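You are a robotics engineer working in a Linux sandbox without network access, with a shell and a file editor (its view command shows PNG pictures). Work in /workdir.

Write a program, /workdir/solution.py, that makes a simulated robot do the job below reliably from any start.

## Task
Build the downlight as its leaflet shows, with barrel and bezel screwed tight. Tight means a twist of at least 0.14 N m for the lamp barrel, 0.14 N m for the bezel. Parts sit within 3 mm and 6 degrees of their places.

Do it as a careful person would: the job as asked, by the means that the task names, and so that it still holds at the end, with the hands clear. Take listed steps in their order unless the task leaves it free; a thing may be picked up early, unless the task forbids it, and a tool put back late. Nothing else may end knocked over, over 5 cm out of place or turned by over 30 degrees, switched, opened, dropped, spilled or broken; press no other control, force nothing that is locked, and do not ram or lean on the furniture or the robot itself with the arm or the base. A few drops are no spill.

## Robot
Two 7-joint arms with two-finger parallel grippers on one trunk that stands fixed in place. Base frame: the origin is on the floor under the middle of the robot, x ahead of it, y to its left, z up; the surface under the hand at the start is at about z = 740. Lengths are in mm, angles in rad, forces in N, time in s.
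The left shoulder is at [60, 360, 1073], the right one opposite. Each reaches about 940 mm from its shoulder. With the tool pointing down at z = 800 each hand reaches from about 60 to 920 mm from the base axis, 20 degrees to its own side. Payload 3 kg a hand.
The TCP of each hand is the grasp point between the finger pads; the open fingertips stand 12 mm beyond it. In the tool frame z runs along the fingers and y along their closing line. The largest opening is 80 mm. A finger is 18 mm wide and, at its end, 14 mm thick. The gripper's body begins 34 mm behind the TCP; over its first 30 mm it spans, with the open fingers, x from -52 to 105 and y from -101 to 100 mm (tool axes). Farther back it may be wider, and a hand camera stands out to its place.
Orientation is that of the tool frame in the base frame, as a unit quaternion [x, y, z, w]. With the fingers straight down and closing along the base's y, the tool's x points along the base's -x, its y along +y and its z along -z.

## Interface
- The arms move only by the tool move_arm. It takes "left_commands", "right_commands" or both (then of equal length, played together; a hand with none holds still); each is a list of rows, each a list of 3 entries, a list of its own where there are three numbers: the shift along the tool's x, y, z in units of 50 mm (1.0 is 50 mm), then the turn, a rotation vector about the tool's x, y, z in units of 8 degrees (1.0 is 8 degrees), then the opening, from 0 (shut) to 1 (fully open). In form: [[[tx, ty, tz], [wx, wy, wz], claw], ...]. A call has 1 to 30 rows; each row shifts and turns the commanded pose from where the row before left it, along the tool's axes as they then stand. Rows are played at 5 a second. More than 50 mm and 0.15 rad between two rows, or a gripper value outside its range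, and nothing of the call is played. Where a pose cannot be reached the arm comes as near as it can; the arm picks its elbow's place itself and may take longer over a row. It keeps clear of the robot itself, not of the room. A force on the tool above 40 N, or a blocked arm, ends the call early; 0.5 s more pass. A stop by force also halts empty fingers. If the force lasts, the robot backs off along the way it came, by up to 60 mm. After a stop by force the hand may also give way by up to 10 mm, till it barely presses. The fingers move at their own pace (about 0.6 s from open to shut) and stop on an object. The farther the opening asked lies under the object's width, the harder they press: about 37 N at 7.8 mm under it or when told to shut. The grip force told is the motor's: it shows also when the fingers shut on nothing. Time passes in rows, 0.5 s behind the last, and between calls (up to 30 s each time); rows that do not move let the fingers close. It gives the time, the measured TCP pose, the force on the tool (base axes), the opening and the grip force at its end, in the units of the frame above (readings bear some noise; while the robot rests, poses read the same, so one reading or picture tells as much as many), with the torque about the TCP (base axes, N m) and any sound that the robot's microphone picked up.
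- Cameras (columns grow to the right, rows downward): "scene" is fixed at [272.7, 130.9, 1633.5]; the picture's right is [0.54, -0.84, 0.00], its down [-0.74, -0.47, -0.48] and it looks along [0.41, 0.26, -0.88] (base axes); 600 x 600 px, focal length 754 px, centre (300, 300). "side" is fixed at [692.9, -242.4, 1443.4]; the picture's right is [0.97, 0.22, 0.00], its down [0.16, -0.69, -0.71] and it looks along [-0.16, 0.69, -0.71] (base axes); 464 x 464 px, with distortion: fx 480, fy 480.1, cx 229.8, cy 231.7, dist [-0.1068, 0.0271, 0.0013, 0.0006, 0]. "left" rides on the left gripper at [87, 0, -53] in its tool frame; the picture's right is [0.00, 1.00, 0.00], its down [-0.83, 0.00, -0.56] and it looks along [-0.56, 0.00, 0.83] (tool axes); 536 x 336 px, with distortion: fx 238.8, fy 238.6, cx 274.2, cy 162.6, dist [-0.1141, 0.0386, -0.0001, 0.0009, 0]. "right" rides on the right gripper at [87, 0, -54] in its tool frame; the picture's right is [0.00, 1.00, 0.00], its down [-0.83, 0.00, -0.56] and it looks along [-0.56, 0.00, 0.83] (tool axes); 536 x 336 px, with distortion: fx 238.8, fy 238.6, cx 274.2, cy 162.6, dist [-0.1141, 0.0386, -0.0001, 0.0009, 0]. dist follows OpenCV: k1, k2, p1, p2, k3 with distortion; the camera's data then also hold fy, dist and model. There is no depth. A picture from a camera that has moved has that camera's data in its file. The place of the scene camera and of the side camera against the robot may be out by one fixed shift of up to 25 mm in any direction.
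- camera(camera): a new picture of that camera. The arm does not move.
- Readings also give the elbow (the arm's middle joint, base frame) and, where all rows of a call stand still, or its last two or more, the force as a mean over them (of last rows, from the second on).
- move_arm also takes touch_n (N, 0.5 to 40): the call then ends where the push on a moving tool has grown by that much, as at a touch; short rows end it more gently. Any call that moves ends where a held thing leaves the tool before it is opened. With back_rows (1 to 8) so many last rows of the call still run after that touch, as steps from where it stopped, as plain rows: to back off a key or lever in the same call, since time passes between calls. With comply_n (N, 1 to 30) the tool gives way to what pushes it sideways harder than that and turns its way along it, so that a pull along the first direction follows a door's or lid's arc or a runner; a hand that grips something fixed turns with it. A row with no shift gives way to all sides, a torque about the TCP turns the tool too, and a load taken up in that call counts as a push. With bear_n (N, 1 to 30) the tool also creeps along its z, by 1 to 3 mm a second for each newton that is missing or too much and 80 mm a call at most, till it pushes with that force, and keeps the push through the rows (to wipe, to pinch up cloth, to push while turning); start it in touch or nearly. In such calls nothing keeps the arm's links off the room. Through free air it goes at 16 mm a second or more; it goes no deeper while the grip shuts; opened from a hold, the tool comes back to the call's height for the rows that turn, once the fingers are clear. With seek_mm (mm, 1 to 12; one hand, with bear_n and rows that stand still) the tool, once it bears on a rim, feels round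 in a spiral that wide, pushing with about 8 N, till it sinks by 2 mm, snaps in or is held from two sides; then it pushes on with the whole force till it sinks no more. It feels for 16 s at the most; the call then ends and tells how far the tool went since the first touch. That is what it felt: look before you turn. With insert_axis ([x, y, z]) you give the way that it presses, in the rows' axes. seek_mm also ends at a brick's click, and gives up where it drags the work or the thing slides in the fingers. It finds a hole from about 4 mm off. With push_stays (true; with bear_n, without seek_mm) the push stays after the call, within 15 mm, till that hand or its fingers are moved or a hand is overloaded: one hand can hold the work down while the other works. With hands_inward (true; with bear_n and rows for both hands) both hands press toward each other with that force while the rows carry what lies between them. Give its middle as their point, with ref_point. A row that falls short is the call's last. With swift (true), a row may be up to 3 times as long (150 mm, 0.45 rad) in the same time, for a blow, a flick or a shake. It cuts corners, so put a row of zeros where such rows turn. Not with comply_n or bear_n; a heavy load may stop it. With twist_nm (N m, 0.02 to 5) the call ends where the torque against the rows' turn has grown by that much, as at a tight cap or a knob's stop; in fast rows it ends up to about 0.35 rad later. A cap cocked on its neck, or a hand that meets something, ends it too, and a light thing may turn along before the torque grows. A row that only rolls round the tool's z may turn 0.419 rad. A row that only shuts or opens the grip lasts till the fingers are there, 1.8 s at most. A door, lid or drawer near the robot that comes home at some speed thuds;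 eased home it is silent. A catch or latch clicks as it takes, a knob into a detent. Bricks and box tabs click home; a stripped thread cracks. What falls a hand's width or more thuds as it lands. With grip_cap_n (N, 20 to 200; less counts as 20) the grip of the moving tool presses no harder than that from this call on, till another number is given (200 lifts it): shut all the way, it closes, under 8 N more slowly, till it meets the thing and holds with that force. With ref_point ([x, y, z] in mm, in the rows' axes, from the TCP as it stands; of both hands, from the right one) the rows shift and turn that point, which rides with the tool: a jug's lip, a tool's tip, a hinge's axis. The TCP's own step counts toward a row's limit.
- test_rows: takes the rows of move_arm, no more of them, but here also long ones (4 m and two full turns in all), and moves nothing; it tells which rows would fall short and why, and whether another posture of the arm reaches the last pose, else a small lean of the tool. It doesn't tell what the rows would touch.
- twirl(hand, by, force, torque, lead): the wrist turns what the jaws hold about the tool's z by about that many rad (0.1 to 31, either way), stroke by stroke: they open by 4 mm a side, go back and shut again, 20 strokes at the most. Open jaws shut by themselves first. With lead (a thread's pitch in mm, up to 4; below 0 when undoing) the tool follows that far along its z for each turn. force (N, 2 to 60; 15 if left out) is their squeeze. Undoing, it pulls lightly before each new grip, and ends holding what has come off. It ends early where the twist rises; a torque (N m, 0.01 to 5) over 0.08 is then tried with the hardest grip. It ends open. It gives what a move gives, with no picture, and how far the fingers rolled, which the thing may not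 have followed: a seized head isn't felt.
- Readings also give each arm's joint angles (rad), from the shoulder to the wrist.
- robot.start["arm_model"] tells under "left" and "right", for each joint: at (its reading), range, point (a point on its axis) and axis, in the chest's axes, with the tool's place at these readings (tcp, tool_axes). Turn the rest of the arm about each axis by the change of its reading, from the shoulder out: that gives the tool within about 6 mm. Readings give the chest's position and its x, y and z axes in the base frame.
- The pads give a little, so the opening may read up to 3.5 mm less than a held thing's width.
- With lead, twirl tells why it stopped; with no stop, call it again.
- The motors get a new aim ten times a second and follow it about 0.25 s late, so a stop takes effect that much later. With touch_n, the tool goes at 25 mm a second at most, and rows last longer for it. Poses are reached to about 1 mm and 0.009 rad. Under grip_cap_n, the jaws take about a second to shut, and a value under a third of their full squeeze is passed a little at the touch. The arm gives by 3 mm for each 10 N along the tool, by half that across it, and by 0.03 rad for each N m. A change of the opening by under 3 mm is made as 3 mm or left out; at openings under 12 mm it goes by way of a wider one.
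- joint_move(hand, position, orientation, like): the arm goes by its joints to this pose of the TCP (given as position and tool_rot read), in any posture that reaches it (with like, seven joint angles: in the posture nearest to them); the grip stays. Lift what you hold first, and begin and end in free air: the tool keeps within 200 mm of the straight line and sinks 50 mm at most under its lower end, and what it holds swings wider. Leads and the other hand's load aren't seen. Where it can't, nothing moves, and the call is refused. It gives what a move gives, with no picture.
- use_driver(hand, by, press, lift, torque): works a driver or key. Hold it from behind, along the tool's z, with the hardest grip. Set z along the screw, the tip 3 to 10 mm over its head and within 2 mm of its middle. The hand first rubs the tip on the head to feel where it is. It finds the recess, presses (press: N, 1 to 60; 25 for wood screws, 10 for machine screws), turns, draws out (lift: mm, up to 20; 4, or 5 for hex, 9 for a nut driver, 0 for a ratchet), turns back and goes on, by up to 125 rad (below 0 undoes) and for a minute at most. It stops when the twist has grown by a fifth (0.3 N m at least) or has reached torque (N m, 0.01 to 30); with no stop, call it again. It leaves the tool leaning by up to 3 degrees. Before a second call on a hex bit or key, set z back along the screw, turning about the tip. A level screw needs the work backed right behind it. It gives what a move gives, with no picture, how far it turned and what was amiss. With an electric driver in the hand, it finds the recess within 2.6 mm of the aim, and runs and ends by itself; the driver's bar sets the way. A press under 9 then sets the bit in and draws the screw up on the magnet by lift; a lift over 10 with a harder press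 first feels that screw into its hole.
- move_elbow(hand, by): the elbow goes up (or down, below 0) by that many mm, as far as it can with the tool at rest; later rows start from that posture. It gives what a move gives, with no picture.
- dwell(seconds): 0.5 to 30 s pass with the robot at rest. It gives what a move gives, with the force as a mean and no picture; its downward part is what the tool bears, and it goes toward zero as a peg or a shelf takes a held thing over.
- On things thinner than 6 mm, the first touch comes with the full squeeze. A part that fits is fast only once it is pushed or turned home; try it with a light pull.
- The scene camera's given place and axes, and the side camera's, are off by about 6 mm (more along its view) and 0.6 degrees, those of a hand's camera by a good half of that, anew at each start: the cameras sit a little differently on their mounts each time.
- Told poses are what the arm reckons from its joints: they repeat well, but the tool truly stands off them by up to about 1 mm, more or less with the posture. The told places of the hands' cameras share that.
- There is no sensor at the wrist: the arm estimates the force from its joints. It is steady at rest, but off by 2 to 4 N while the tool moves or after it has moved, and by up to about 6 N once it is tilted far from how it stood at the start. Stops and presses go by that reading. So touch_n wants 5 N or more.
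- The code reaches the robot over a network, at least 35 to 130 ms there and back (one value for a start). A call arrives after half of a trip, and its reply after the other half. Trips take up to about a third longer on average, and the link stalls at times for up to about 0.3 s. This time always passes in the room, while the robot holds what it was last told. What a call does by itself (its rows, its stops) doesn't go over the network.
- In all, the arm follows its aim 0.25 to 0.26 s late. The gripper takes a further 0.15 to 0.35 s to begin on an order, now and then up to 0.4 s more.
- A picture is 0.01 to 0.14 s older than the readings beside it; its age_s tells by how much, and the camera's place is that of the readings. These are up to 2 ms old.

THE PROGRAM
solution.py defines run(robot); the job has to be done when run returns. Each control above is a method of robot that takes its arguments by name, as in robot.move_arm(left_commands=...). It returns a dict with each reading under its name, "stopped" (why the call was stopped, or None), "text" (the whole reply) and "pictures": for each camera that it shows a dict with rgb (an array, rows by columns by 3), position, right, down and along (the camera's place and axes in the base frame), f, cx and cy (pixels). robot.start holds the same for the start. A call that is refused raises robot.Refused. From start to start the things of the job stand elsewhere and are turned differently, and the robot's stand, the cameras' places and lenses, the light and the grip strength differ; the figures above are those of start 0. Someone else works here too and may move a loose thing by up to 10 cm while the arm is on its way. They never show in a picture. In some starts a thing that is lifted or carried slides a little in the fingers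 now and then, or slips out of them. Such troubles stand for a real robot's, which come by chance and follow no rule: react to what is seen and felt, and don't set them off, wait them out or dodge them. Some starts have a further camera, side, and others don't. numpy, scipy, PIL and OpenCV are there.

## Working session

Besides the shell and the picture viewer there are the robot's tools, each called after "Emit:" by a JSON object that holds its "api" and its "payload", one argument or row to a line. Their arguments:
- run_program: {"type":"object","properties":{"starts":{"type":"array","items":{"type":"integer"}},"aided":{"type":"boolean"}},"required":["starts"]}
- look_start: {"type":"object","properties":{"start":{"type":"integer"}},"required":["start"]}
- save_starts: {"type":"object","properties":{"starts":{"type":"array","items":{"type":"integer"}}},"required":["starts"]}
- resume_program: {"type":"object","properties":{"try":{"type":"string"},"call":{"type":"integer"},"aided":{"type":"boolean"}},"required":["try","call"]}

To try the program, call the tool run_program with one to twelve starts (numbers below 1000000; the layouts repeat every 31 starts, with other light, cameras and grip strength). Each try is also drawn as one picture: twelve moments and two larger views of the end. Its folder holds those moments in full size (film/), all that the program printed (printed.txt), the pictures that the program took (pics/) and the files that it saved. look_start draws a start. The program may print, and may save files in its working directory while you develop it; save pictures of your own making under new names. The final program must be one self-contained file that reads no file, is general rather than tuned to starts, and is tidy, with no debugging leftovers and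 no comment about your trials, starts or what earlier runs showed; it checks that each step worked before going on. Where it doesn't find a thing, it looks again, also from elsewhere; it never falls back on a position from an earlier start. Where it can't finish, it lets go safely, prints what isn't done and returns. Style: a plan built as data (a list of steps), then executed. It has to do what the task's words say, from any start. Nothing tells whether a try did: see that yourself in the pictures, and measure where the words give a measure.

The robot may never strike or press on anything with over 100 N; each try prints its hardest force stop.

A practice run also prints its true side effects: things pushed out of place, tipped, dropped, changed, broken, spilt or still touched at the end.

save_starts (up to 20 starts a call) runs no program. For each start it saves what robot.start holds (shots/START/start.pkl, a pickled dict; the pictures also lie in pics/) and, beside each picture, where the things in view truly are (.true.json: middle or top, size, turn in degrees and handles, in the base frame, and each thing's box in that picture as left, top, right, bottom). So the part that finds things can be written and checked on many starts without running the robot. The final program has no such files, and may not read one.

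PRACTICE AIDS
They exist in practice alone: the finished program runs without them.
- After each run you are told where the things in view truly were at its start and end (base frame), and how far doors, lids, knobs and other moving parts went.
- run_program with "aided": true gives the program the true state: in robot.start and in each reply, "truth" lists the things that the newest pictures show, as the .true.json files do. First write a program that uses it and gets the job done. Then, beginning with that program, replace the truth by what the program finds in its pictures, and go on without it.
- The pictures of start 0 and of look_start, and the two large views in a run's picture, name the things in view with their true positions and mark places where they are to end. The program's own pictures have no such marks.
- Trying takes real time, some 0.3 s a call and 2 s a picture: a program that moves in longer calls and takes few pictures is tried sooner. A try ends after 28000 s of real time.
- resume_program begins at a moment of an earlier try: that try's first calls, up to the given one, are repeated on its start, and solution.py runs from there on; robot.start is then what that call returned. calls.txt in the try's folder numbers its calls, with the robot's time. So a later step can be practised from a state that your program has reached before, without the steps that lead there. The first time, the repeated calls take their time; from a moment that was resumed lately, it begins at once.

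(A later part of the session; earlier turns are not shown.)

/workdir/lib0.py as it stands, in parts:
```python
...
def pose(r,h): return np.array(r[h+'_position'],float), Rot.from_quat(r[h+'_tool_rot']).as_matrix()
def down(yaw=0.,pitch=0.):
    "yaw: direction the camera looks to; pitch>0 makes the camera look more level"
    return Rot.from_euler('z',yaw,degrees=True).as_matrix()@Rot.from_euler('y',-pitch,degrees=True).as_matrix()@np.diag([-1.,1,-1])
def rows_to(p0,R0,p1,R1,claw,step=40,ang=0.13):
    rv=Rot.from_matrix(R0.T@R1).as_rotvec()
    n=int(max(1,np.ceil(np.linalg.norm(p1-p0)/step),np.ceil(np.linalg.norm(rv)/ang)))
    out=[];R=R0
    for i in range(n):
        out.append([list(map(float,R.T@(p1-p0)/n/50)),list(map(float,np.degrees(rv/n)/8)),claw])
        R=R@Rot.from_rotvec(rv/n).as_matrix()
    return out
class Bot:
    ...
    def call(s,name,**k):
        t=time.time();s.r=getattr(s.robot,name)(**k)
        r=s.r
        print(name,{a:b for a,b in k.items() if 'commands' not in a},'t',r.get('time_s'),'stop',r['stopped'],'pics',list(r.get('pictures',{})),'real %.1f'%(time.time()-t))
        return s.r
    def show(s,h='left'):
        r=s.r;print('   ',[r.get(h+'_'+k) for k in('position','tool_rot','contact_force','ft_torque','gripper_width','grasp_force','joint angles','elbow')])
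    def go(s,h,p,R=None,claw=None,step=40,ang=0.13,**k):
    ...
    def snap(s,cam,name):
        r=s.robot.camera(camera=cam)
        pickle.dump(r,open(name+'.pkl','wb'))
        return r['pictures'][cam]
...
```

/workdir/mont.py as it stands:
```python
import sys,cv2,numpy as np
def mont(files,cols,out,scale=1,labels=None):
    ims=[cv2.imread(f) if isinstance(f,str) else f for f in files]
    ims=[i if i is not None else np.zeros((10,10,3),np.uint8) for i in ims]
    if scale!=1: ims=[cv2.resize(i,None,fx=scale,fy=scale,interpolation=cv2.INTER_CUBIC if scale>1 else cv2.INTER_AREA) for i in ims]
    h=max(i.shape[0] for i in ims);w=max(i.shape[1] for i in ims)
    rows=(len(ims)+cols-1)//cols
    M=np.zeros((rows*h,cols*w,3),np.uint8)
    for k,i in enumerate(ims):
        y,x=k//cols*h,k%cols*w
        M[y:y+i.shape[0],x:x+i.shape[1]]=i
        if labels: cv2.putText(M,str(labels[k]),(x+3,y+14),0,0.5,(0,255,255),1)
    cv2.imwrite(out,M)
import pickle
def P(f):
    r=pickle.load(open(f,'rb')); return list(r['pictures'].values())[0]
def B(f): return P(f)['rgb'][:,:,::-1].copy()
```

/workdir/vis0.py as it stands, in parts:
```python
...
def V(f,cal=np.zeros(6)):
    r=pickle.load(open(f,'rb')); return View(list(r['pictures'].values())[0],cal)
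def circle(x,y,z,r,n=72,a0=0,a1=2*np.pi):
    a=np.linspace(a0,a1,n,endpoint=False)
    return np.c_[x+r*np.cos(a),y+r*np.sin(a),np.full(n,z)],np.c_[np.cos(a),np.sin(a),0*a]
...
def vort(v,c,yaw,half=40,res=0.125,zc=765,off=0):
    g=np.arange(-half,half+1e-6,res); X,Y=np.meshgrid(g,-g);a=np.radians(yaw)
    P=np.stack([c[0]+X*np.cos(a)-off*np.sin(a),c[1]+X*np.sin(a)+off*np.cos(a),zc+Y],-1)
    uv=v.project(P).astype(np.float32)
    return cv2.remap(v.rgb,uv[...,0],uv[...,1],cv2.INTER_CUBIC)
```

View /workdir/pics/m1.png

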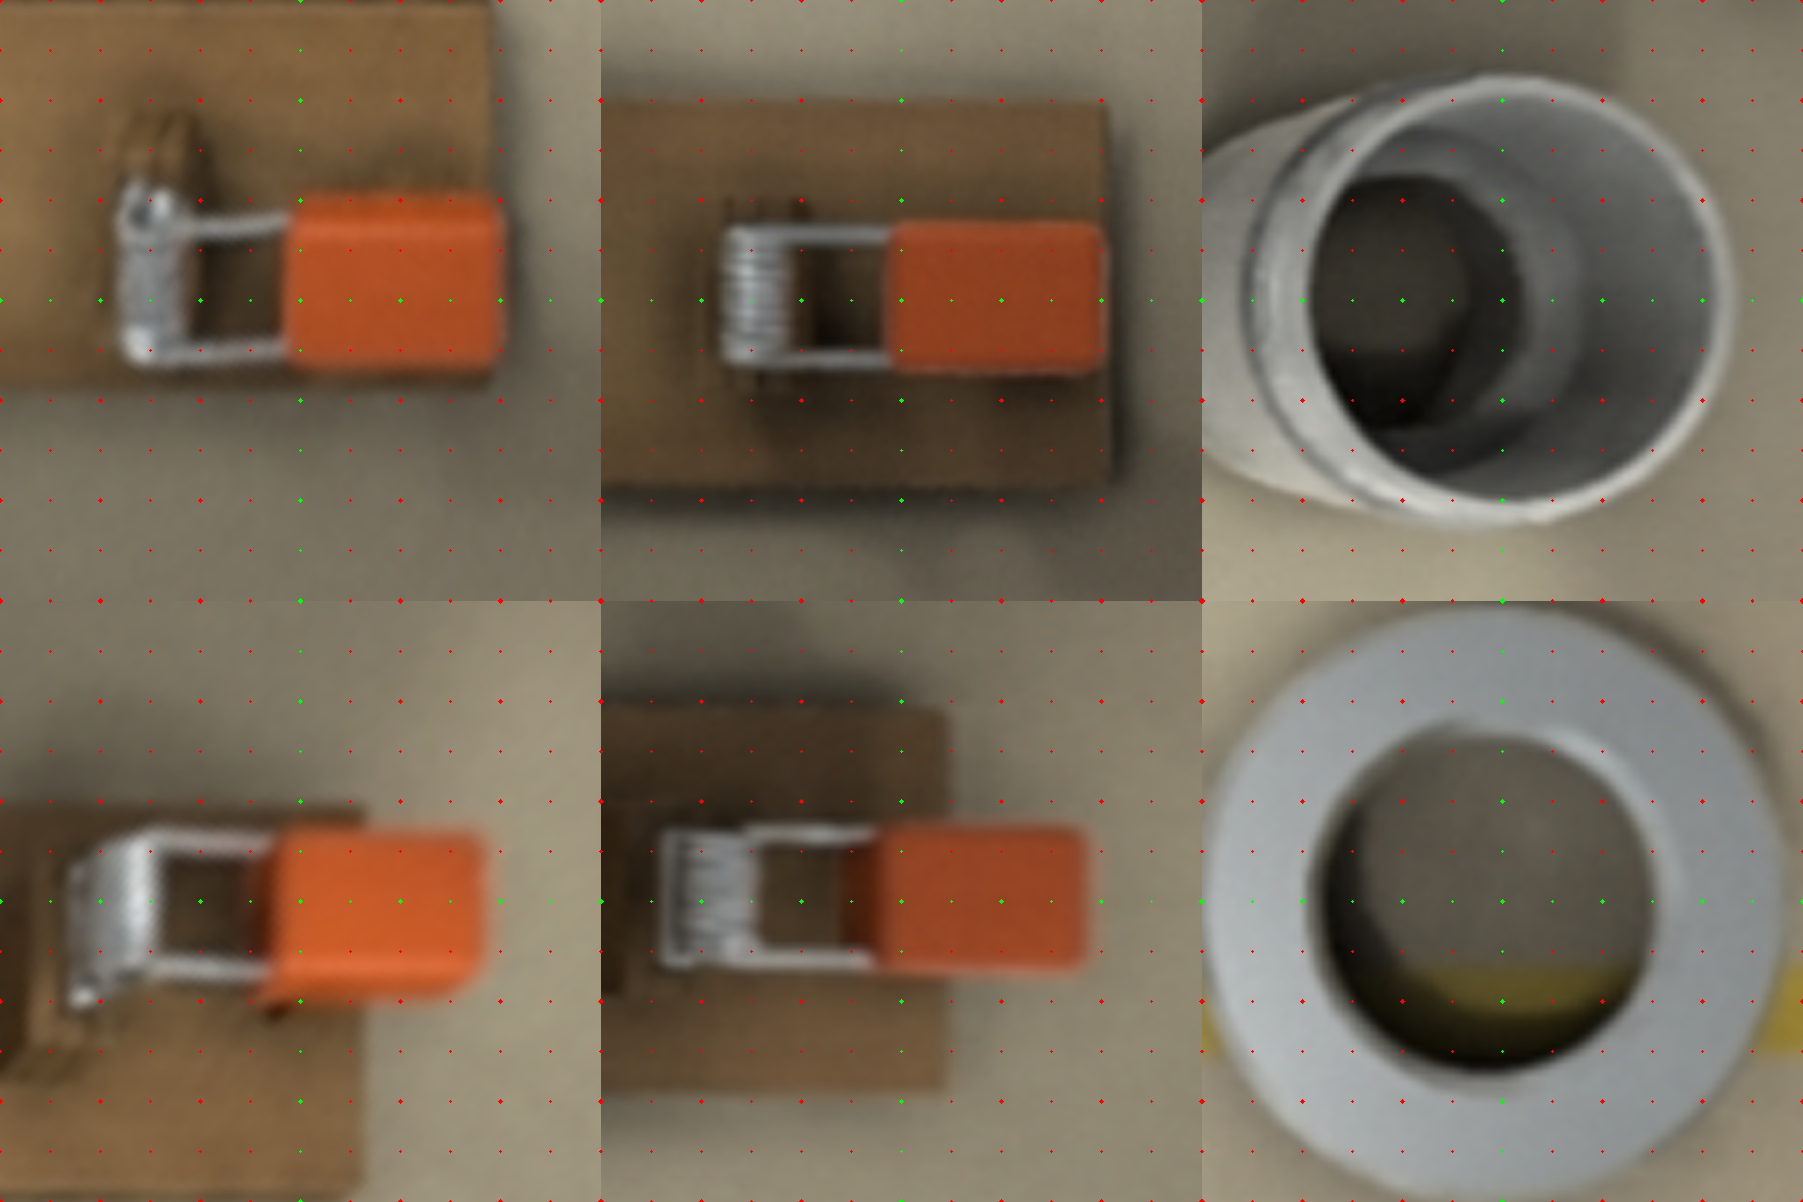

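```bash
cd /workdir; cat >> lib0.py <<'E'

class Kin:
    def __init__(s,start,h):
        m=start['arm_model'][h]; s.o=np.array(start['chest position'],float)
        s.at=np.array(m['at']); s.lim=np.array(m['range']); s.pt=np.array(m['point'])+s.o; s.ax=np.array(m['axis']); s.ax/=np.linalg.norm(s.ax,axis=1)[:,None]
        s.tcp=np.array(m['tcp'])+s.o; s.R=np.array(m['tool_axes']).T
    def fk(s,q):
        R=np.eye(3);t=np.zeros(3);P=[];A=[]
        for i in range(7):
            P.append(R@s.pt[i]+t);A.append(R@s.ax[i])
            Ri=cv2.Rodrigues(s.ax[i]*(q[i]-s.at[i]))[0]
            t=t+R@(s.pt[i]-Ri@s.pt[i]);R=R@Ri
        return R@s.tcp+t,R@s.R,np.array(P),np.array(A)
    def ik(s,p,R,q3,q0=None):
        q=np.array([0,0.4,q3,2.1,0,0.7,0] if q0 is None else q0,float);q[2]=q3
        if q0 is None:
            az=np.arctan2(p[1]-s.pt[0][1],p[0]-s.pt[0][0]); q[0]=az*s.ax[0][2]-q3*0.7
            q[6]=(np.arctan2(-R[1,0],-R[0,0])-az+0.8+np.pi)%(2*np.pi)-np.pi-0.8
        idx=[0,1,3,4,5,6]
        for it in range(60):
            x,Q,P,A=s.fk(q)
            e=np.r_[(p-x)/300,cv2.Rodrigues(R@Q.T)[0].ravel()]
            if np.abs(e).max()<2e-4: return q
            J=np.r_[np.cross(A,x-P).T/300,A.T][:,idx]
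            d=np.linalg.solve(J.T@J+1e-4*np.eye(6),J.T@e); q[idx]+=d*min(1,0.4/np.abs(d).max())
            q=np.clip(q,s.lim[:,0],s.lim[:,1])
def jm(b,K,h,p,R,q3):
    q=K.ik(np.array(p,float),R,q3)
    print('IK',None if q is None else np.round(q,3))
    if q is None: return
    try: b.call('joint_move',hand=h,position=list(map(float,p)),orientation=list(map(float,Rot.from_matrix(R).as_quat())),like=list(map(float,q)))
    except b.robot.Refused as e: print('REFUSED',e); return
    b.cmd[h]=(np.array(p,float),R); b.show(h)
E
python3 - <<'E'
import sys; sys.path.insert(0,'/workdir')
from lib0 import *
d=pickle.load(open('shots/2/start.pkl','rb'));K=Kin(d,'left')
for p in ([600,300,760],[300,300,760],[340,240,760],[302,66,760],[625,500,760],[845,387,760],[500,50,760],[400,550,760]):
  for q3 in (0,-.2,-.4,-.6):
    q=K.ik(np.array(p,float),down(0),q3)
    print(p,q3,None if q is None else (np.round(q,2),np.round(K.fk(q)[2][3]),np.round(K.fk(q)[2][5])))
E
cat > solution.py <<'E'
import sys; sys.path.insert(0,'/workdir')
from lib0 import *
def run(robot):
    b=Bot(robot);K=Kin(robot.start,'left')
    b.go('right',[450,-330,1100],down())
    jm(b,K,'left',[600,300,900],down(0),-0.4); print(b.r['text'])
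    b.go('left',[600,300,900]); b.go('left',[600,300,840]); b.go('left',[600,300,900]);b.go('left',[600,300,840],down(-90));b.go('left',[600,300,840],down(90));b.go('left',[600,300,840],down(0))
    jm(b,K,'left',[600,300,860],down(-150),-0.3)
    b.go('left',[600,300,820])
    jm(b,K,'left',[600,300,860],down(90),-0.3)
    b.go('left',[600,300,820])
    jm(b,K,'left',[340,240,860],down(0),-0.3)
    b.go('left',[340,240,760]); b.go('left',[340,240,860])
    jm(b,K,'left',[300,310,860],down(0),-0.6)
    b.go('left',[300,310,760]); b.go('left',[300,310,860])
    jm(b,K,'left',[300,310,860],down(90),-0.6)
    b.go('left',[300,310,760]); b.go('left',[300,310,860])
    jm(b,K,'left',[480,200,950],down(0),-0.2)
    for k,y in enumerate((0,90,-90,-180)):
        jm(b,K,'left',[600,200,950],down(y),-0.2)
        b.go('right',[600,-200,1000],down(90,45))
        b.snap('right',f'hand{k}')
E
```

```text
[600, 300, 760] 0 (array([ 0.11,  0.57,  0.  ,  2.2 , -0.  ,  0.37,  0.11]), array([ 298.,  334., 1295.]), array([513., 310., 967.]))
[600, 300, 760] -0.2 (array([ 0.34,  0.58, -0.2 ,  2.2 ,  0.29,  0.39, -0.1 ]), array([ 293.,  294., 1293.]), array([512., 292., 967.]))
[600, 300, 760] -0.4 (array([ 0.57,  0.63, -0.4 ,  2.17,  0.56,  0.44, -0.28]), array([ 285.,  254., 1285.]), array([516., 275., 967.]))
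[600, 300, 760] -0.6 (array([ 0.78,  0.7 , -0.6 ,  2.15,  0.81,  0.53, -0.44]), array([ 275.,  213., 1270.]), array([520., 263., 967.]))
[300, 300, 760] 0 None
[300, 300, 760] -0.2 None
[300, 300, 760] -0.4 None
[300, 300, 760] -0.6 (array([ 0.63,  0.31, -0.6 ,  3.03, -0.86, -0.23,  0.9 ]), array([ 218.,  303., 1353.]), array([245., 369., 967.]))
[340, 240, 760] 0 (array([ 0.4 ,  0.27,  0.  ,  2.95, -0.  , -0.07,  0.41]), array([ 210.,  296., 1356.]), array([259., 275., 967.]))
[340, 240, 760] -0.2 None
[340, 240, 760] -0.4 (array([ 1.12,  0.34, -0.4 ,  2.8 ,  1.37,  0.13, -0.63]), array([ 166.,  214., 1345.]), array([269., 189., 967.]))
[340, 240, 760] -0.6 (array([ 1.34,  0.39, -0.6 ,  2.79,  1.44,  0.22, -0.67]), array([ 147.,  193., 1340.]), array([271., 186., 967.]))
[302, 66, 760] 0 (array([0.88, 0.34, 0.  , 2.73, 0.  , 0.07, 0.88]), array([ 176.,  219., 1344.]), array([246., 134., 967.]))
[302, 66, 760] -0.2 (array([ 1.23,  0.36, -0.2 ,  2.69,  0.63,  0.12,  0.41]), array([ 139.,  190., 1341.]), array([221., 101., 967.]))
[302, 66, 760] -0.4 (array([ 1.48,  0.4 , -0.4 ,  2.66,  0.93,  0.19,  0.19]), array([ 109.,  171., 1335.]), array([216.,  83., 967.]))
[302, 66, 760] -0.6 (array([ 1.71,  0.46, -0.6 ,  2.63,  1.12,  0.28,  0.06]), array([  77.,  154., 1326.]), array([214.,  71., 967.]))
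[625, 500, 760] 0 (array([-0.24,  0.64,  0.  ,  2.06, -0.  ,  0.45, -0.24]), array([ 307.,  421., 1278.]), array([540., 479., 967.]))
[625, 500, 760] -0.2 (array([-0.02,  0.65, -0.2 ,  2.05,  0.27,  0.46, -0.43]), array([ 315.,  383., 1275.]), array([545., 463., 967.]))
[625, 500, 760] -0.4 (array([ 0.19,  0.7 , -0.4 ,  2.03,  0.53,  0.51, -0.6 ]), array([ 322.,  343., 1267.]), array([552., 450., 967.]))
[625, 500, 760] -0.6 (array([ 0.39,  0.77, -0.6 ,  2.01,  0.78,  0.6 , -0.75]), array([ 327.,  301., 1251.]), array([561., 440., 967.]))
[845, 387, 760] 0 (array([-0.03,  1.25,  0.  ,  0.86, -0.  ,  1.03, -0.03]), array([ 386.,  371., 1094.]), array([757., 384., 967.]))
[845, 387, 760] -0.2 (array([ 0.07,  1.26, -0.2 ,  0.86,  0.22,  1.04, -0.11]), array([ 386.,  355., 1092.]), array([758., 377., 967.]))
[845, 387, 760] -0.4 (array([ 0.16,  1.29, -0.4 ,  0.85,  0.44,  1.07, -0.18]), array([ 386.,  340., 1087.]), array([758., 371., 967.]))
[845, 387, 760] -0.6 (array([ 0.24,  1.34, -0.6 ,  0.83,  0.66,  1.11, -0.24]), array([ 385.,  327., 1078.]), array([760., 366., 967.]))
[500, 50, 760] 0 (array([ 0.61,  0.56,  0.  ,  2.22, -0.  ,  0.36,  0.61]), array([ 254.,  223., 1297.]), array([428., 101., 967.]))
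[500, 50, 760] -0.2 (array([ 0.85,  0.57, -0.2 ,  2.21,  0.3 ,  0.38,  0.4 ]), array([ 231.,  191., 1295.]), array([419.,  85., 967.]))
[500, 50, 760] -0.4 (array([ 1.07,  0.62, -0.4 ,  2.19,  0.57,  0.43,  0.22]), array([ 205.,  160., 1287.]), array([414.,  69., 967.]))
[500, 50, 760] -0.6 (array([ 1.29,  0.69, -0.6 ,  2.17,  0.82,  0.52,  0.06]), array([ 176.,  129., 1272.]), array([412.,  55., 967.]))
[400, 550, 760] 0 (array([-0.51,  0.35,  0.  ,  2.7 ,  0.  ,  0.09, -0.51]), array([ 222.,  450., 1342.]), array([323., 507., 967.]))
[400, 550, 760] -0.2 (array([-0.18,  0.37, -0.2 ,  2.67,  0.59,  0.13, -0.95]), array([ 243.,  410., 1339.]), array([349., 479., 967.]))
[400, 550, 760] -0.4 (array([ 0.08,  0.41, -0.4 ,  2.64,  0.89,  0.2 , -1.17]), array([ 257.,  377., 1333.]), array([366., 469., 967.]))
[400, 550, 760] -0.6 (array([ 0.31,  0.47, -0.6 ,  2.61,  1.09,  0.29, -1.31]), array([ 269.,  342., 1324.]), array([377., 465., 967.]))
```

Emit:
{"api": "run_program", "payload": {
  "starts": [1],
  "aided": true
}}

```text
start 1: the program ran to its end; ended at 69 s after 32 calls; force stops 0; side effects: none; picture: runs/005_start1/film.png
truly, at the start (base frame, mm): heat sink middle [562.0, 192.0, 763.0], turned -54.0 degrees; led module middle [585.0, 308.0, 744.0], turned -151.0 degrees; spring clip middle [750.0, 499.0, 754.0], turned -63.0 degrees; spring clip middle [715.0, 567.0, 754.0], turned 117.0 degrees; reflector middle [519.0, 330.0, 750.0], turned 87.0 degrees; frosted lens middle [775.0, 352.0, 746.0], turned -76.0 degrees; lamp barrel middle [634.0, 445.0, 757.0], turned -132.0 degrees; bezel middle [781.0, 256.0, 750.0], turned -163.0 degrees; blue plug middle [538.0, 78.0, 746.0], turned 90.0 degrees; red plug middle [590.0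, 78.0, 746.0], turned 90.0 degrees; green plug middle [642.0, 78.0, 746.0], turned 90.0 degrees; yellow plug middle [694.0, 78.0, 746.0], turned 90.0 degrees
truly, at the end (base frame, mm): heat sink middle [562.0, 192.0, 763.0], turned -54.0 degrees; led module middle [585.0, 308.0, 744.0], turned -151.0 degrees; spring clip middle [750.0, 499.0, 754.0], turned -63.0 degrees; spring clip middle [715.0, 567.0, 754.0], turned 117.0 degrees; reflector middle [519.0, 330.0, 750.0], turned 87.0 degrees; frosted lens middle [775.0, 352.0, 746.0], turned -76.0 degrees; lamp barrel middle [634.0, 445.0, 757.0], turned -132.0 degrees; bezel middle [781.0, 256.0, 750.0], turned -163.0 degrees; red plug middle [590.0, 78.0, 746.0], turned 90.0 degrees; green plug middle [642.0, 78.0, 746.0], turned 90.0 degrees; blue plug middle [538.0, 78.0, 746.0], turned 90.0 degrees; yellow plug middle [694.0, 78.0, 746.0], turned 90.0 degrees; clip holder middle [732.0, 533.0, 748.0], turned -63.0 degrees
truly, parts that move: brown mailer left inner wall turns from 90 (shut) to 0 (open) degrees: 0 at the start, 0 to 0 on the way, 0 at the end; brown mailer left wall top turns from 90 (shut) to 0 (open) degrees: 0 at the start, 0 to 0 on the way, 0 at the end; socket lid turns from 0 (shut) to 115 (open) degrees: -0 at the start, -0 to -0 on the way, -0 at the end
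85  0.202 -0.2    2.147  0.056  0.798  1.82 ]
joint_move {'hand': 'left', 'position': [600.0, 200.0, 950.0], 'orientation': [-0.7071067811865475, 0.7071067811865477, 0.0, 0.0], 'like': [0.48464629174455176, 0.20205588004035704, -0.2, 2.146678721670192, 0.05560698262616083, 0.797510831758913, 1.8204957566368007]} t 58.1 stop None pics [] real 1.1
    [[600.3, 200.0, 950.1], [0.708, -0.706, -0.002, 0.001], [-1.0, -0.6, 0.8], [0.0, -0.02, 0.05], 79.9, 0.0, [0.485, 0.204, -0.201, 2.143, 0.056, 0.803, 1.822], [193.9, 307.8, 1366.1]]
move_arm {} t 59.0 stop None pics [] real 0.3
    want [ 600 -200 1000] err [ 0.  -0.4  0.1] [-0.28 -0.15 -0.06]
    [[600.0, -200.4, 1000.1], [0.654, -0.654, -0.268, -0.27], [3.3, 1.9, 0.5], [-0.13, 0.14, 0.3], 79.9, 0.0, [1.016, 0.241, -0.97, 2.15, 1.129, 1.161, -2.168], [181.9, -292.9, 1369.0]]
IK [ 0.485  0.202 -0.2    2.147  0.056  0.797 -1.321]
joint_move {'hand': 'left', 'position': [600.0, 200.0, 950.0], 'orientation': [0.7071067811865475, 0.7071067811865477, 0.0, 0.0], 'like': [0.4845076687310266, 0.20170966342053953, -0.2, 2.147164368854657, 0.055520294724885025, 0.7973628272589488, -1.3211941319596119]} t 64.1 stop None pics [] real 1.9
    [[599.8, 199.8, 950.1], [0.706, 0.708, 0.0, -0.001], [1.2, -1.8, 0.7], [-0.05, 0.18, 0.04], 79.9, 0.1, [0.422, 0.201, -0.136, 2.145, 0.035, 0.799, -1.304], [195.0, 312.0, 1366.1]]
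move_arm {} t 65.0 stop None pics [] real 0.5
    want [ 600 -200 1000] err [ 0.  -0.5  0.1] [-0.28 -0.15 -0.06]
    [[600.0, -200.5, 1000.1], [0.654, -0.654, -0.268, -0.27], [2.7, 0.6, 1.8], [-0.09, 0.07, 0.25], 79.9, 0.1, [1.016, 0.241, -0.97, 2.152, 1.129, 1.159, -2.168], [181.9, -292.9, 1369.0]]
IK [ 0.484  0.202 -0.2    2.147  0.056  0.797 -2.892]
joint_move {'hand': 'left', 'position': [600.0, 200.0, 950.0], 'orientation': [1.0, 6.123233995736766e-17, 0.0, 0.0], 'like': [0.48445648341253966, 0.20199824688929438, -0.2, 2.146759462935446, 0.055592417233025736, 0.7974863900774444, -2.892076089095309]} t 68.0 stop None pics [] real 1.0
    [[599.9, 199.8, 950.3], [1.0, 0.0, -0.001, 0.0], [1.3, -0.4, -0.4], [0.06, 0.19, 0.06], 79.9, 0.0, [0.421, 0.201, -0.136, 2.147, 0.038, 0.799, -2.88], [195.0, 312.0, 1366.1]]
move_arm {} t 68.8 stop None pics [] real 0.3
    want [ 600 -200 1000] err [ 0.  -0.5  0.1] [-0.28 -0.15 -0.06]
    [[600.0, -200.5, 1000.1], [0.654, -0.654, -0.268, -0.27], [2.3, 1.4, 1.6], [-0.15, 0.01, 0.19], 79.9, 0.1, [1.014, 0.241, -0.97, 2.152, 1.129, 1.159, -2.168], [181.9, -292.9, 1369.0]]
```

```bash
cd /workdir; cat runs/005_start1/printed.txt | grep -v '^left\|^right\|^chest' | sed -E "s/\{'hand.*\} t/ t/; s/pics \[\] //; s/^    \[\[[^]]*\], \[[^]]*\], /   F/" | cut -c1-220 | head -75; python3 -c "
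from mont import *
d='runs/005_start1/'
mont([B(d+f'hand{k}.pkl')[::-1,::-1] for k in range(4)],2,'pics/m1.png',scale=1.8)"
```

```text
move_arm {} t 3.3 stop None real 1.3
    want [ 450 -330 1100] err [0.9 0.8 0.1] [0. 0. 0.]
   F[-1.2, 1.6, 0.5], [-0.1, -0.05, -0.02], 79.9, 0.1, [0.372, -0.52, -0.262, 2.494, -0.141, 1.157, 0.199], [-14.1, -411.9, 1387.0]]
IK [ 0.513  0.261 -0.4    2.241  0.163  0.666 -0.003]
joint_move  t 5.8 stop None real 1.1
   F[1.2, -1.1, 0.6], [0.1, 0.26, 0.1], 79.9, 0.0, [0.48, 0.258, -0.368, 2.243, 0.155, 0.663, 0.002], [211.0, 314.9, 1359.1]]
time_s: 5.8
move_arm {} t 6.6 stop None real 0.5
    want [600 300 900] err [-0.3  0.  -0.1] [-0.23  0.    0.11]
   F[1.3, -1.3, 0.8], [0.12, 0.26, 0.11], 79.9, 0.0, [0.48, 0.257, -0.368, 2.243, 0.157, 0.663, 0.002], [211.0, 314.9, 1359.1]]
move_arm {} t 7.6 stop None real 0.4
    want [600 300 840] err [-0.1  0.7  0.1] [-0.23  0.    0.11]
   F[-0.1, 0.3, 0.0], [-0.03, 0.03, 0.07], 79.9, 0.2, [0.438, 0.391, -0.314, 2.239, 0.241, 0.541, -0.059], [246.2, 301.1, 1335.1]]
move_arm {} t 8.7 stop None real 0.4
    want [600 300 900] err [-0.5  0.7 -0.2] [-0.23  0.    0.11]
   F[-0.2, -0.9, -1.1], [-0.02, 0.03, 0.08], 79.9, 0.0, [0.469, 0.255, -0.36, 2.246, 0.15, 0.661, 0.005], [211.2, 316.0, 1359.2]]
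move_arm {} t 11.9 stop None real 1.1
    want [600 300 840] err [-0.3  0.5  0.3] [ 0.08  0.08 -0.16]
   F[-0.1, -0.2, 0.7], [-0.1, -0.02, 0.12], 79.9, 0.0, [0.213, 0.372, -0.098, 2.244, 0.066, 0.531, -1.51], [248.9, 326.8, 1338.1]]
move_arm {} t 17.5 stop None real 2.1
    want [600 300 840] err [-0.1 -0.5  0. ] [-0.08 -0.08  0.08]
   F[0.2, -0.7, -0.5], [0.04, 0.09, 0.09], 79.9, 0.1, [0.799, 0.475, -0.66, 2.224, 0.525, 0.597, 1.321], [237.2, 249.9, 1323.9]]
move_arm {} t 20.7 stop None real 1.4
    want [600 300 840] err [ 0.3 -0.4  0. ] [ 0.23 -0.11 -0.11]
   F[-1.4, 0.8, 0.8], [-0.05, -0.07, 0.09], 79.9, 0.1, [0.487, 0.398, -0.358, 2.239, 0.258, 0.541, -0.068], [245.0, 294.9, 1335.0]]
IK [ 0.42   0.341 -0.3    2.245  0.182  0.578 -2.634]
joint_move  t 24.9 stop None real 1.5
   F[1.2, -0.7, 0.7], [0.03, 0.34, -0.05], 79.9, 0.0, [0.386, 0.337, -0.265, 2.25, 0.162, 0.569, -2.62], [233.9, 313.0, 1344.9]]
move_arm {} t 25.8 stop None real 0.6
    want [600 300 820] err [ 0.2 -0.5  0.7] [-0.08 -0.14  0.27]
   F[-0.3, -1.5, -0.4], [0.06, 0.12, 0.08], 79.9, 0.1, [0.354, 0.429, -0.227, 2.238, 0.202, 0.49, -2.646], [258.3, 305.9, 1327.1]]
IK [ 0.421  0.341 -0.3    2.245  0.182  0.578  1.555]
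joint_move  t 32.2 stop None real 2.3
   F[1.5, 1.6, 0.9], [-0.19, 0.22, 0.03], 79.9, 0.1, [0.456, 0.346, -0.333, 2.246, 0.197, 0.574, 1.546], [234.1, 305.1, 1344.0]]
move_arm {} t 33.3 stop None real 0.6
    want [600 300 820] err [-0.1  0.4 -0.2] [ 0.32 -0.16  0.  ]
   F[1.5, 1.4, 0.6], [-0.2, 0.26, 0.11], 79.9, 0.1, [0.391, 0.433, -0.262, 2.238, 0.222, 0.492, 1.527], [258.0, 301.9, 1326.0]]
IK [ 0.642 -0.24  -0.3    3.021 -0.202  0.357  0.54 ]
joint_move  t 35.4 stop None real 0.9
   F[0.2, -0.1, 0.6], [0.01, 0.25, 0.09], 79.9, 0.0, [0.618, -0.237, -0.269, 3.019, -0.192, 0.358, 0.536], [75.2, 376.1, 1399.2]]
move_arm {} t 36.8 stop None real 0.6
    want [340 240 760] err [ 0.5 -0.1  0.4] [0.23 0.11 0.11]
   F[-1.9, 0.3, 1.8], [-0.07, 0.02, 0.09], 79.9, 0.1, [0.433, 0.271, 0.084, 2.932, 0.407, -0.061, 0.108], [206.0, 285.0, 1356.2]]
move_arm {} t 38.1 stop None real 0.5
    want [340 240 860] err [-0.2  0.  -0.5] [0.23 0.   0.23]
   F[2.3, -2.4, 0.5], [0.05, 0.47, -0.1], 79.9, 0.1, [0.74, -0.244, -0.422, 3.016, -0.293, 0.365, 0.606], [80.2, 386.9, 1398.0]]
IK None
move_arm {} t 41.9 stop None real 1.6
    want [300 310 760] err [-0.6  0.3 -0.9] [ 0.   -0.11  0.  ]
   F[0.0, -0.5, 0.7], [0.1, 0.0, 0.03], 79.9, 0.1, [-1.442, -0.55, 2.166, 2.915, 1.785, 0.459, -1.009], [101.0, 148.1, 1318.1]]
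move_arm {} t 43.2 stop None real 0.5
    want [300 310 860] err [  0.    0.4 -51.5] [-0.23  0.    0.11]
   F[0.1, -0.1, 0.8], [-0.02, -0.09, -0.13], 79.9, 0.2, [-0.939, -0.586, 1.66, 3.032, 1.497, 0.586, -0.742], [19.1, 166.0, 1331.9]]
IK None
move_arm {} t 44.4 stop None real 0.7
    want [300 310 760] err [ -0.5  -0.1 -52.2] [-0.11  0.    0.11]
   F[0.9, -1.6, 0.1], [0.19, 0.2, 0.0], 79.9, 0.1, [-1.442, -0.885, 2.29, 2.82, 2.026, 0.707, -1.066], [86.0, 75.0, 1231.0]]
move_arm {} t 45.6 stop None real 0.5
    want [300 310 860] err [  0.    0.5 -52.4] [-0.23  0.11  0.11]
   F[0.5, -1.1, -1.1], [0.13, 0.21, -0.06], 79.9, 0.0, [-0.939, -0.579, 1.662, 3.033, 1.497, 0.581, -0.74], [21.1, 166.9, 1333.0]]
IK [ 0.563 -0.105 -0.2    2.539 -0.032  0.706  0.388]
joint_move  t 49.4 stop None real 1.5
   F[0.1, 0.1, 1.2], [-0.05, 0.27, 0.15], 79.9, 0.0, [0.538, -0.103, -0.175, 2.536, -0.028, 0.712, 0.38], [108.8, 348.0, 1396.1]]
IK [ 0.485  0.202 -0.2    2.147  0.056  0.797  0.25 ]
joint_move  t 50.9 stop None real 0.7
   F[0.0, 0.7, -0.8], [-0.25, 0.11, 0.1], 79.9, 0.0, [0.48, 0.204, -0.195, 2.142, 0.056, 0.805, 0.253], [194.8, 308.0, 1366.0]]
move_arm {} t 55.1 stop None real 1.4
    want [ 600 -200 1000] err [ 0.  -0.4  0.2] [-0.21 -0.07 -0.03]
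   F[3.7, 2.8, 0.4], [-0.12, 0.13, 0.35], 79.9, 0.1, [1.016, 0.241, -0.972, 2.152, 1.129, 1.159, -2.169], [180.9, -293.0, 1369.0]]
IK [ 0.485  0.202 -0.2    2.147  0.056  0.798  1.82 ]
joint_move  t 58.1 stop None real 1.1
   F[-1.0, -0.6, 0.8], [0.0, -0.02, 0.05], 79.9, 0.0, [0.485, 0.204, -0.201, 2.143, 0.056, 0.803, 1.822], [193.9, 307.8, 1366.1]]
move_arm {} t 59.0 stop None real 0.3
    want [ 600 -200 1000] err [ 0.  -0.4  0.1] [-0.28 -0.15 -0.06]
   F[3.3, 1.9, 0.5], [-0.13, 0.14, 0.3], 79.9, 0.0, [1.016, 0.241, -0.97, 2.15, 1.129, 1.161, -2.168], [181.9, -292.9, 1369.0]]
```

View /workdir/pics/m1.png

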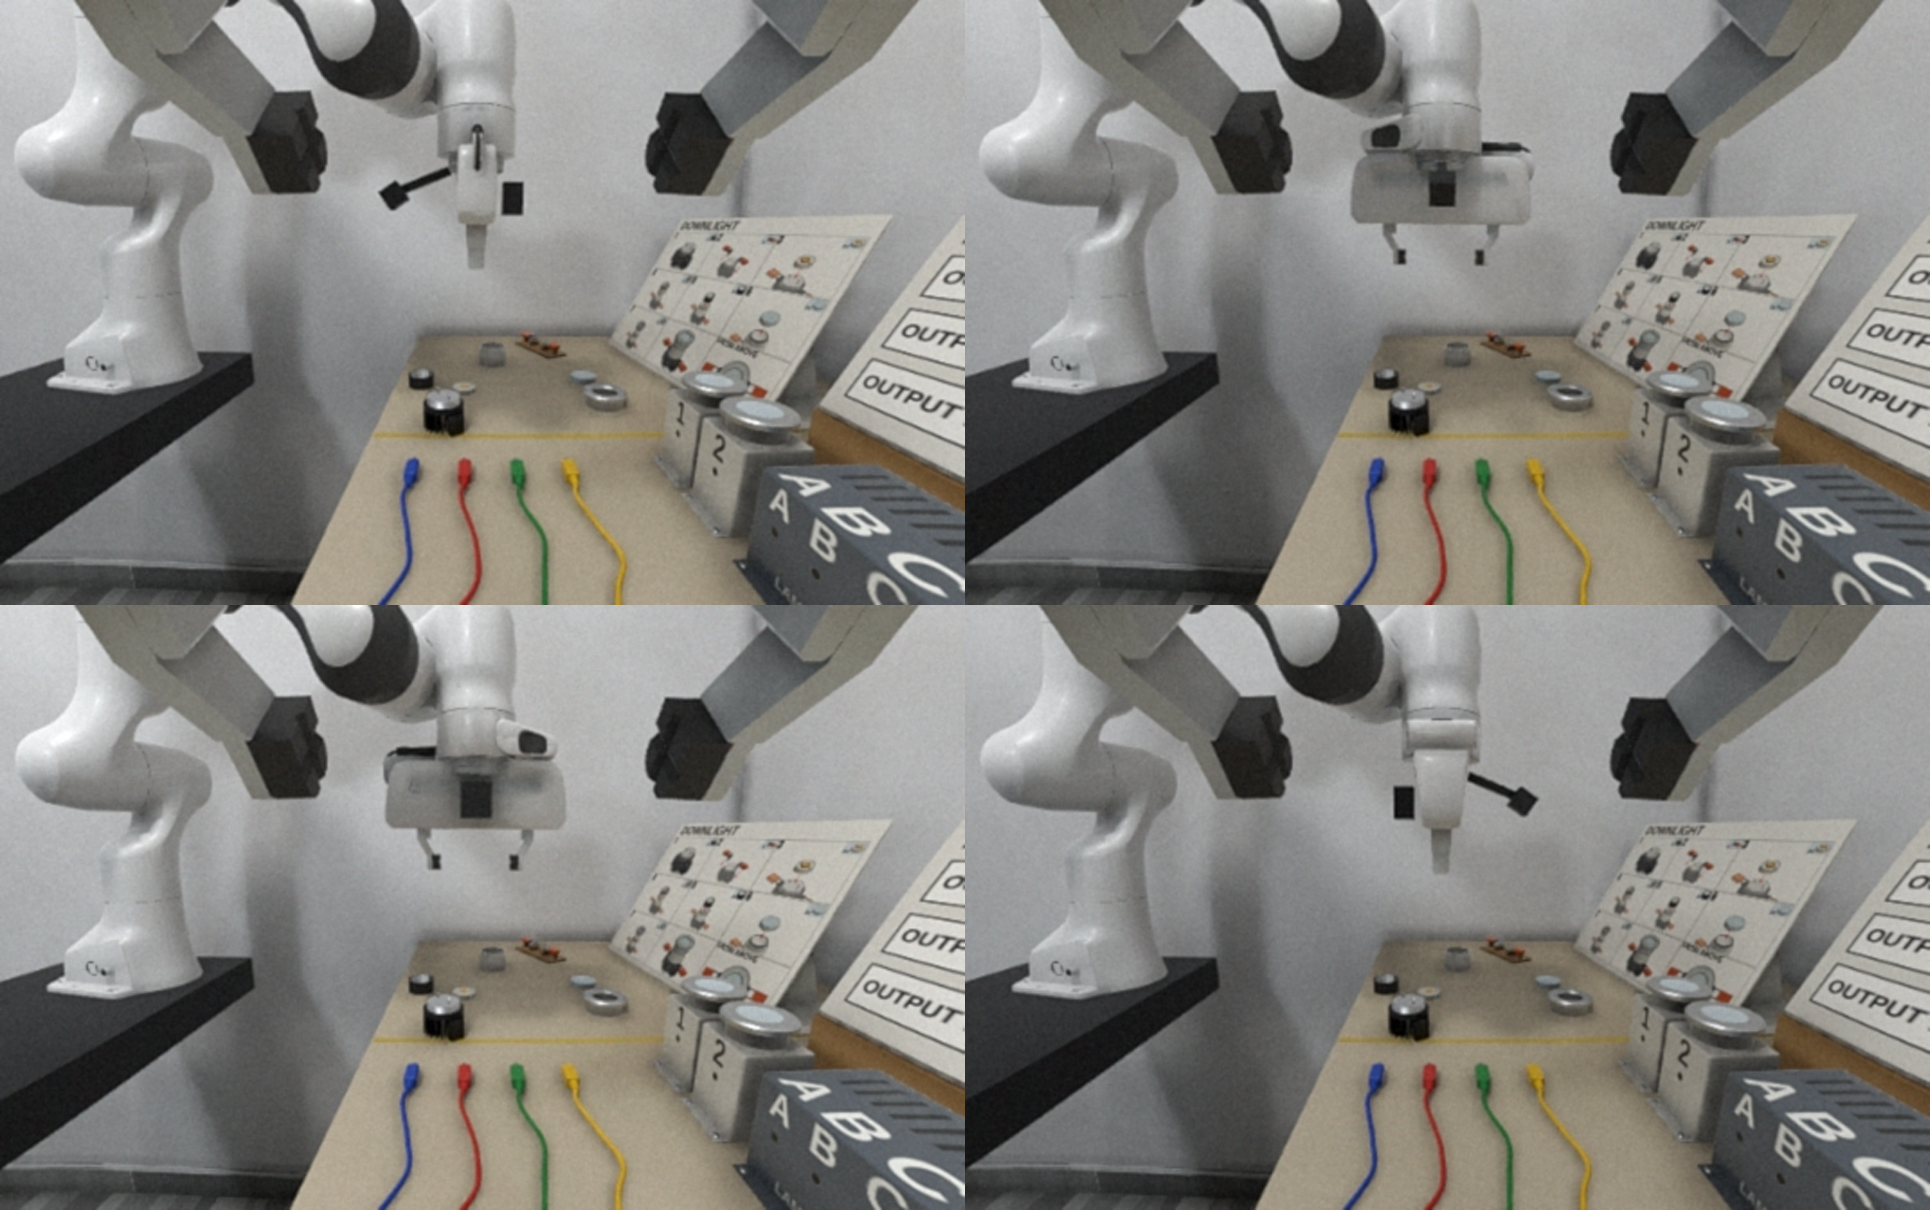

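```bash
cd /workdir; cat > t2.py <<'E'
from vis0 import *
from mont import mont
d='runs/005_start1/'
ims=[]
for k in (0,1,2):
    v=V(d+f'hand{k}.pkl')
    im=vort(v,(600,200),0,half=160,res=0.5,zc=950+120)[:,:,::-1].copy()
    for m in range(-160,161,20):
        for q in range(-160,161,20): cv2.circle(im,(2*(m+160),2*(q+160)),2,(0,0,255) if m and q!=120 else (0,255,0),-1)
    ims.append(im)
mont(ims,3,'pics/m1.png')
E
python3 t2.py; grep -n -A25 "want \[300 310 860\]" runs/005_start1/printed.txt | head -5; grep -n "allow\|short\|reach" runs/005_start1/printed.txt | head
```

```text
70:    want [300 310 860] err [  0.    0.4 -51.5] [-0.23  0.    0.11]
71-    [[300.0, 310.4, 808.5], [-0.001, 1.0, -0.002, 0.0], [0.1, -0.1, 0.8], [-0.02, -0.09, -0.13], 79.9, 0.2, [-0.939, -0.586, 1.66, 3.032, 1.497, 0.586, -0.742], [19.1, 166.0, 1331.9]]
72-IK None
73-move_arm {} t 44.4 stop None pics [] real 0.7
74-    want [300 310 760] err [ -0.5  -0.1 -52.2] [-0.11  0.    0.11]
```

View /workdir/pics/m1.png

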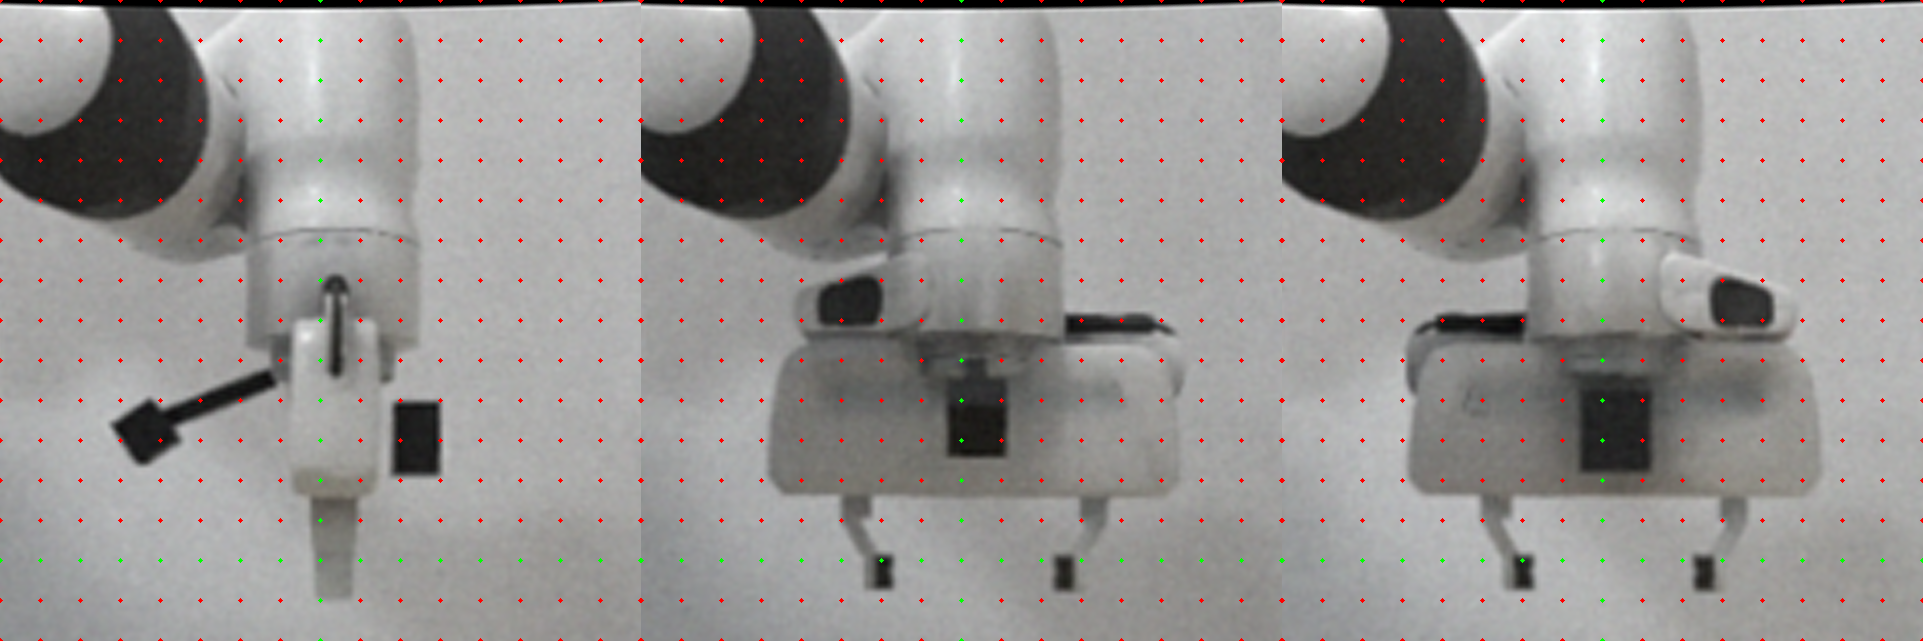

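```bash
cd /workdir; cat >> lib0.py <<'E'
def rel(b,h,p,R=None,claw=None,step=40,ang=.13,still=0,**k):
    "rows from the measured pose"
    p0,R0=pose(b.r,h)
    if claw is not None:b.claw[h]=claw
    rows=rows_to(p0,R0,np.array(p,float),R0 if R is None else R,b.claw[h],step,ang)+[[[0,0,0],[0,0,0],b.claw[h]]]*still
    b.call('move_arm',**{h+'_commands':rows},**k)
    b.cmd[h]=pose(b.r,h)
    print('     err',np.round(pose(b.r,h)[0]-p,1));b.show(h);extra(b.r)
def extra(r):
    for l in r['text'].split('\n'):
        if not l.startswith(('left_','right_','chest','time_s','left joints','right joints')): print('     TEXT',l)
def still(b,h,n=1,claw=None,**k):
    if claw is not None:b.claw[h]=claw
    b.call('move_arm',**{h+'_commands':[[[0,0,0],[0,0,0],b.claw[h]]]*n},**k);b.show(h);extra(b.r)
def tr(r):
    for t in r['truth']:
        if 'plug' not in t['name']: print('     T',t['name'],t['centre'],t['yaw'],t['tilt'],t['foot_top_z'])
def u(a): return np.array([np.cos(np.radians(a)),np.sin(np.radians(a)),0])
Z=np.array([0,0,1.])
E
cat > solution.py <<'E'
import sys; sys.path.insert(0,'/workdir')
from lib0 import *
def run(robot):
    b=Bot(robot);K=Kin(robot.start,'left');L='left'
    b.go('right',[450,-330,1100],down())
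    hs=np.array([635.43,305.43,739.4])
    for k,(c,yaw,py) in enumerate((([779.4,337.5,739.4],-57,30),([738.4,402.5,739.4],123,-150))):
        c=np.array(c)+(9.5 if k else 8)*u(yaw)
        ty=-57
        jm(b,K,L,c+Z*90,down(ty),-0.3)
        rel(b,L,c+Z*60,down(ty),claw=0.45); b.snap(L,f'pre{k}')
        rel(b,L,c+Z*30,down(ty))
        rel(b,L,c+Z*24,down(ty),step=2); b.snap(L,f'at{k}')
        still(b,L,2,claw=0); b.snap(L,f'shut{k}')
        rel(b,L,c+Z*45,down(ty),step=3); b.snap(L,f'up{k}')
        rel(b,L,c+Z*100,down(ty))
        if k==0:
            jm(b,K,L,[600,150,900],down(0),-0.3)
            b.go('right',[600,-20,880],down(90,50)); b.snap('right','side0')
            jm(b,K,L,[600,150,900],down(-90),-0.3); b.snap('right','side1')
            b.go('right',[450,-330,1100],down())
        t=hs+u(py)*(28.5+27)
        jm(b,K,L,t+Z*80,down(30),-0.3); b.snap(L,f'hov{k}')
        rel(b,L,t+Z*50,down(30));rel(b,L,t+Z*47,down(30)); b.snap(L,f'hovb{k}')
        rel(b,L,t+Z*25,down(30),step=1.5,touch_n=6); tr(b.robot.camera(camera=L))
        still(b,L,10,bear_n=15); b.snap(L,f'in{k}')
        still(b,L,1,claw=0.45)
        rel(b,L,t+Z*90,down(30)); tr(b.robot.camera(camera=L))
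E
```

```text
(no output)
```

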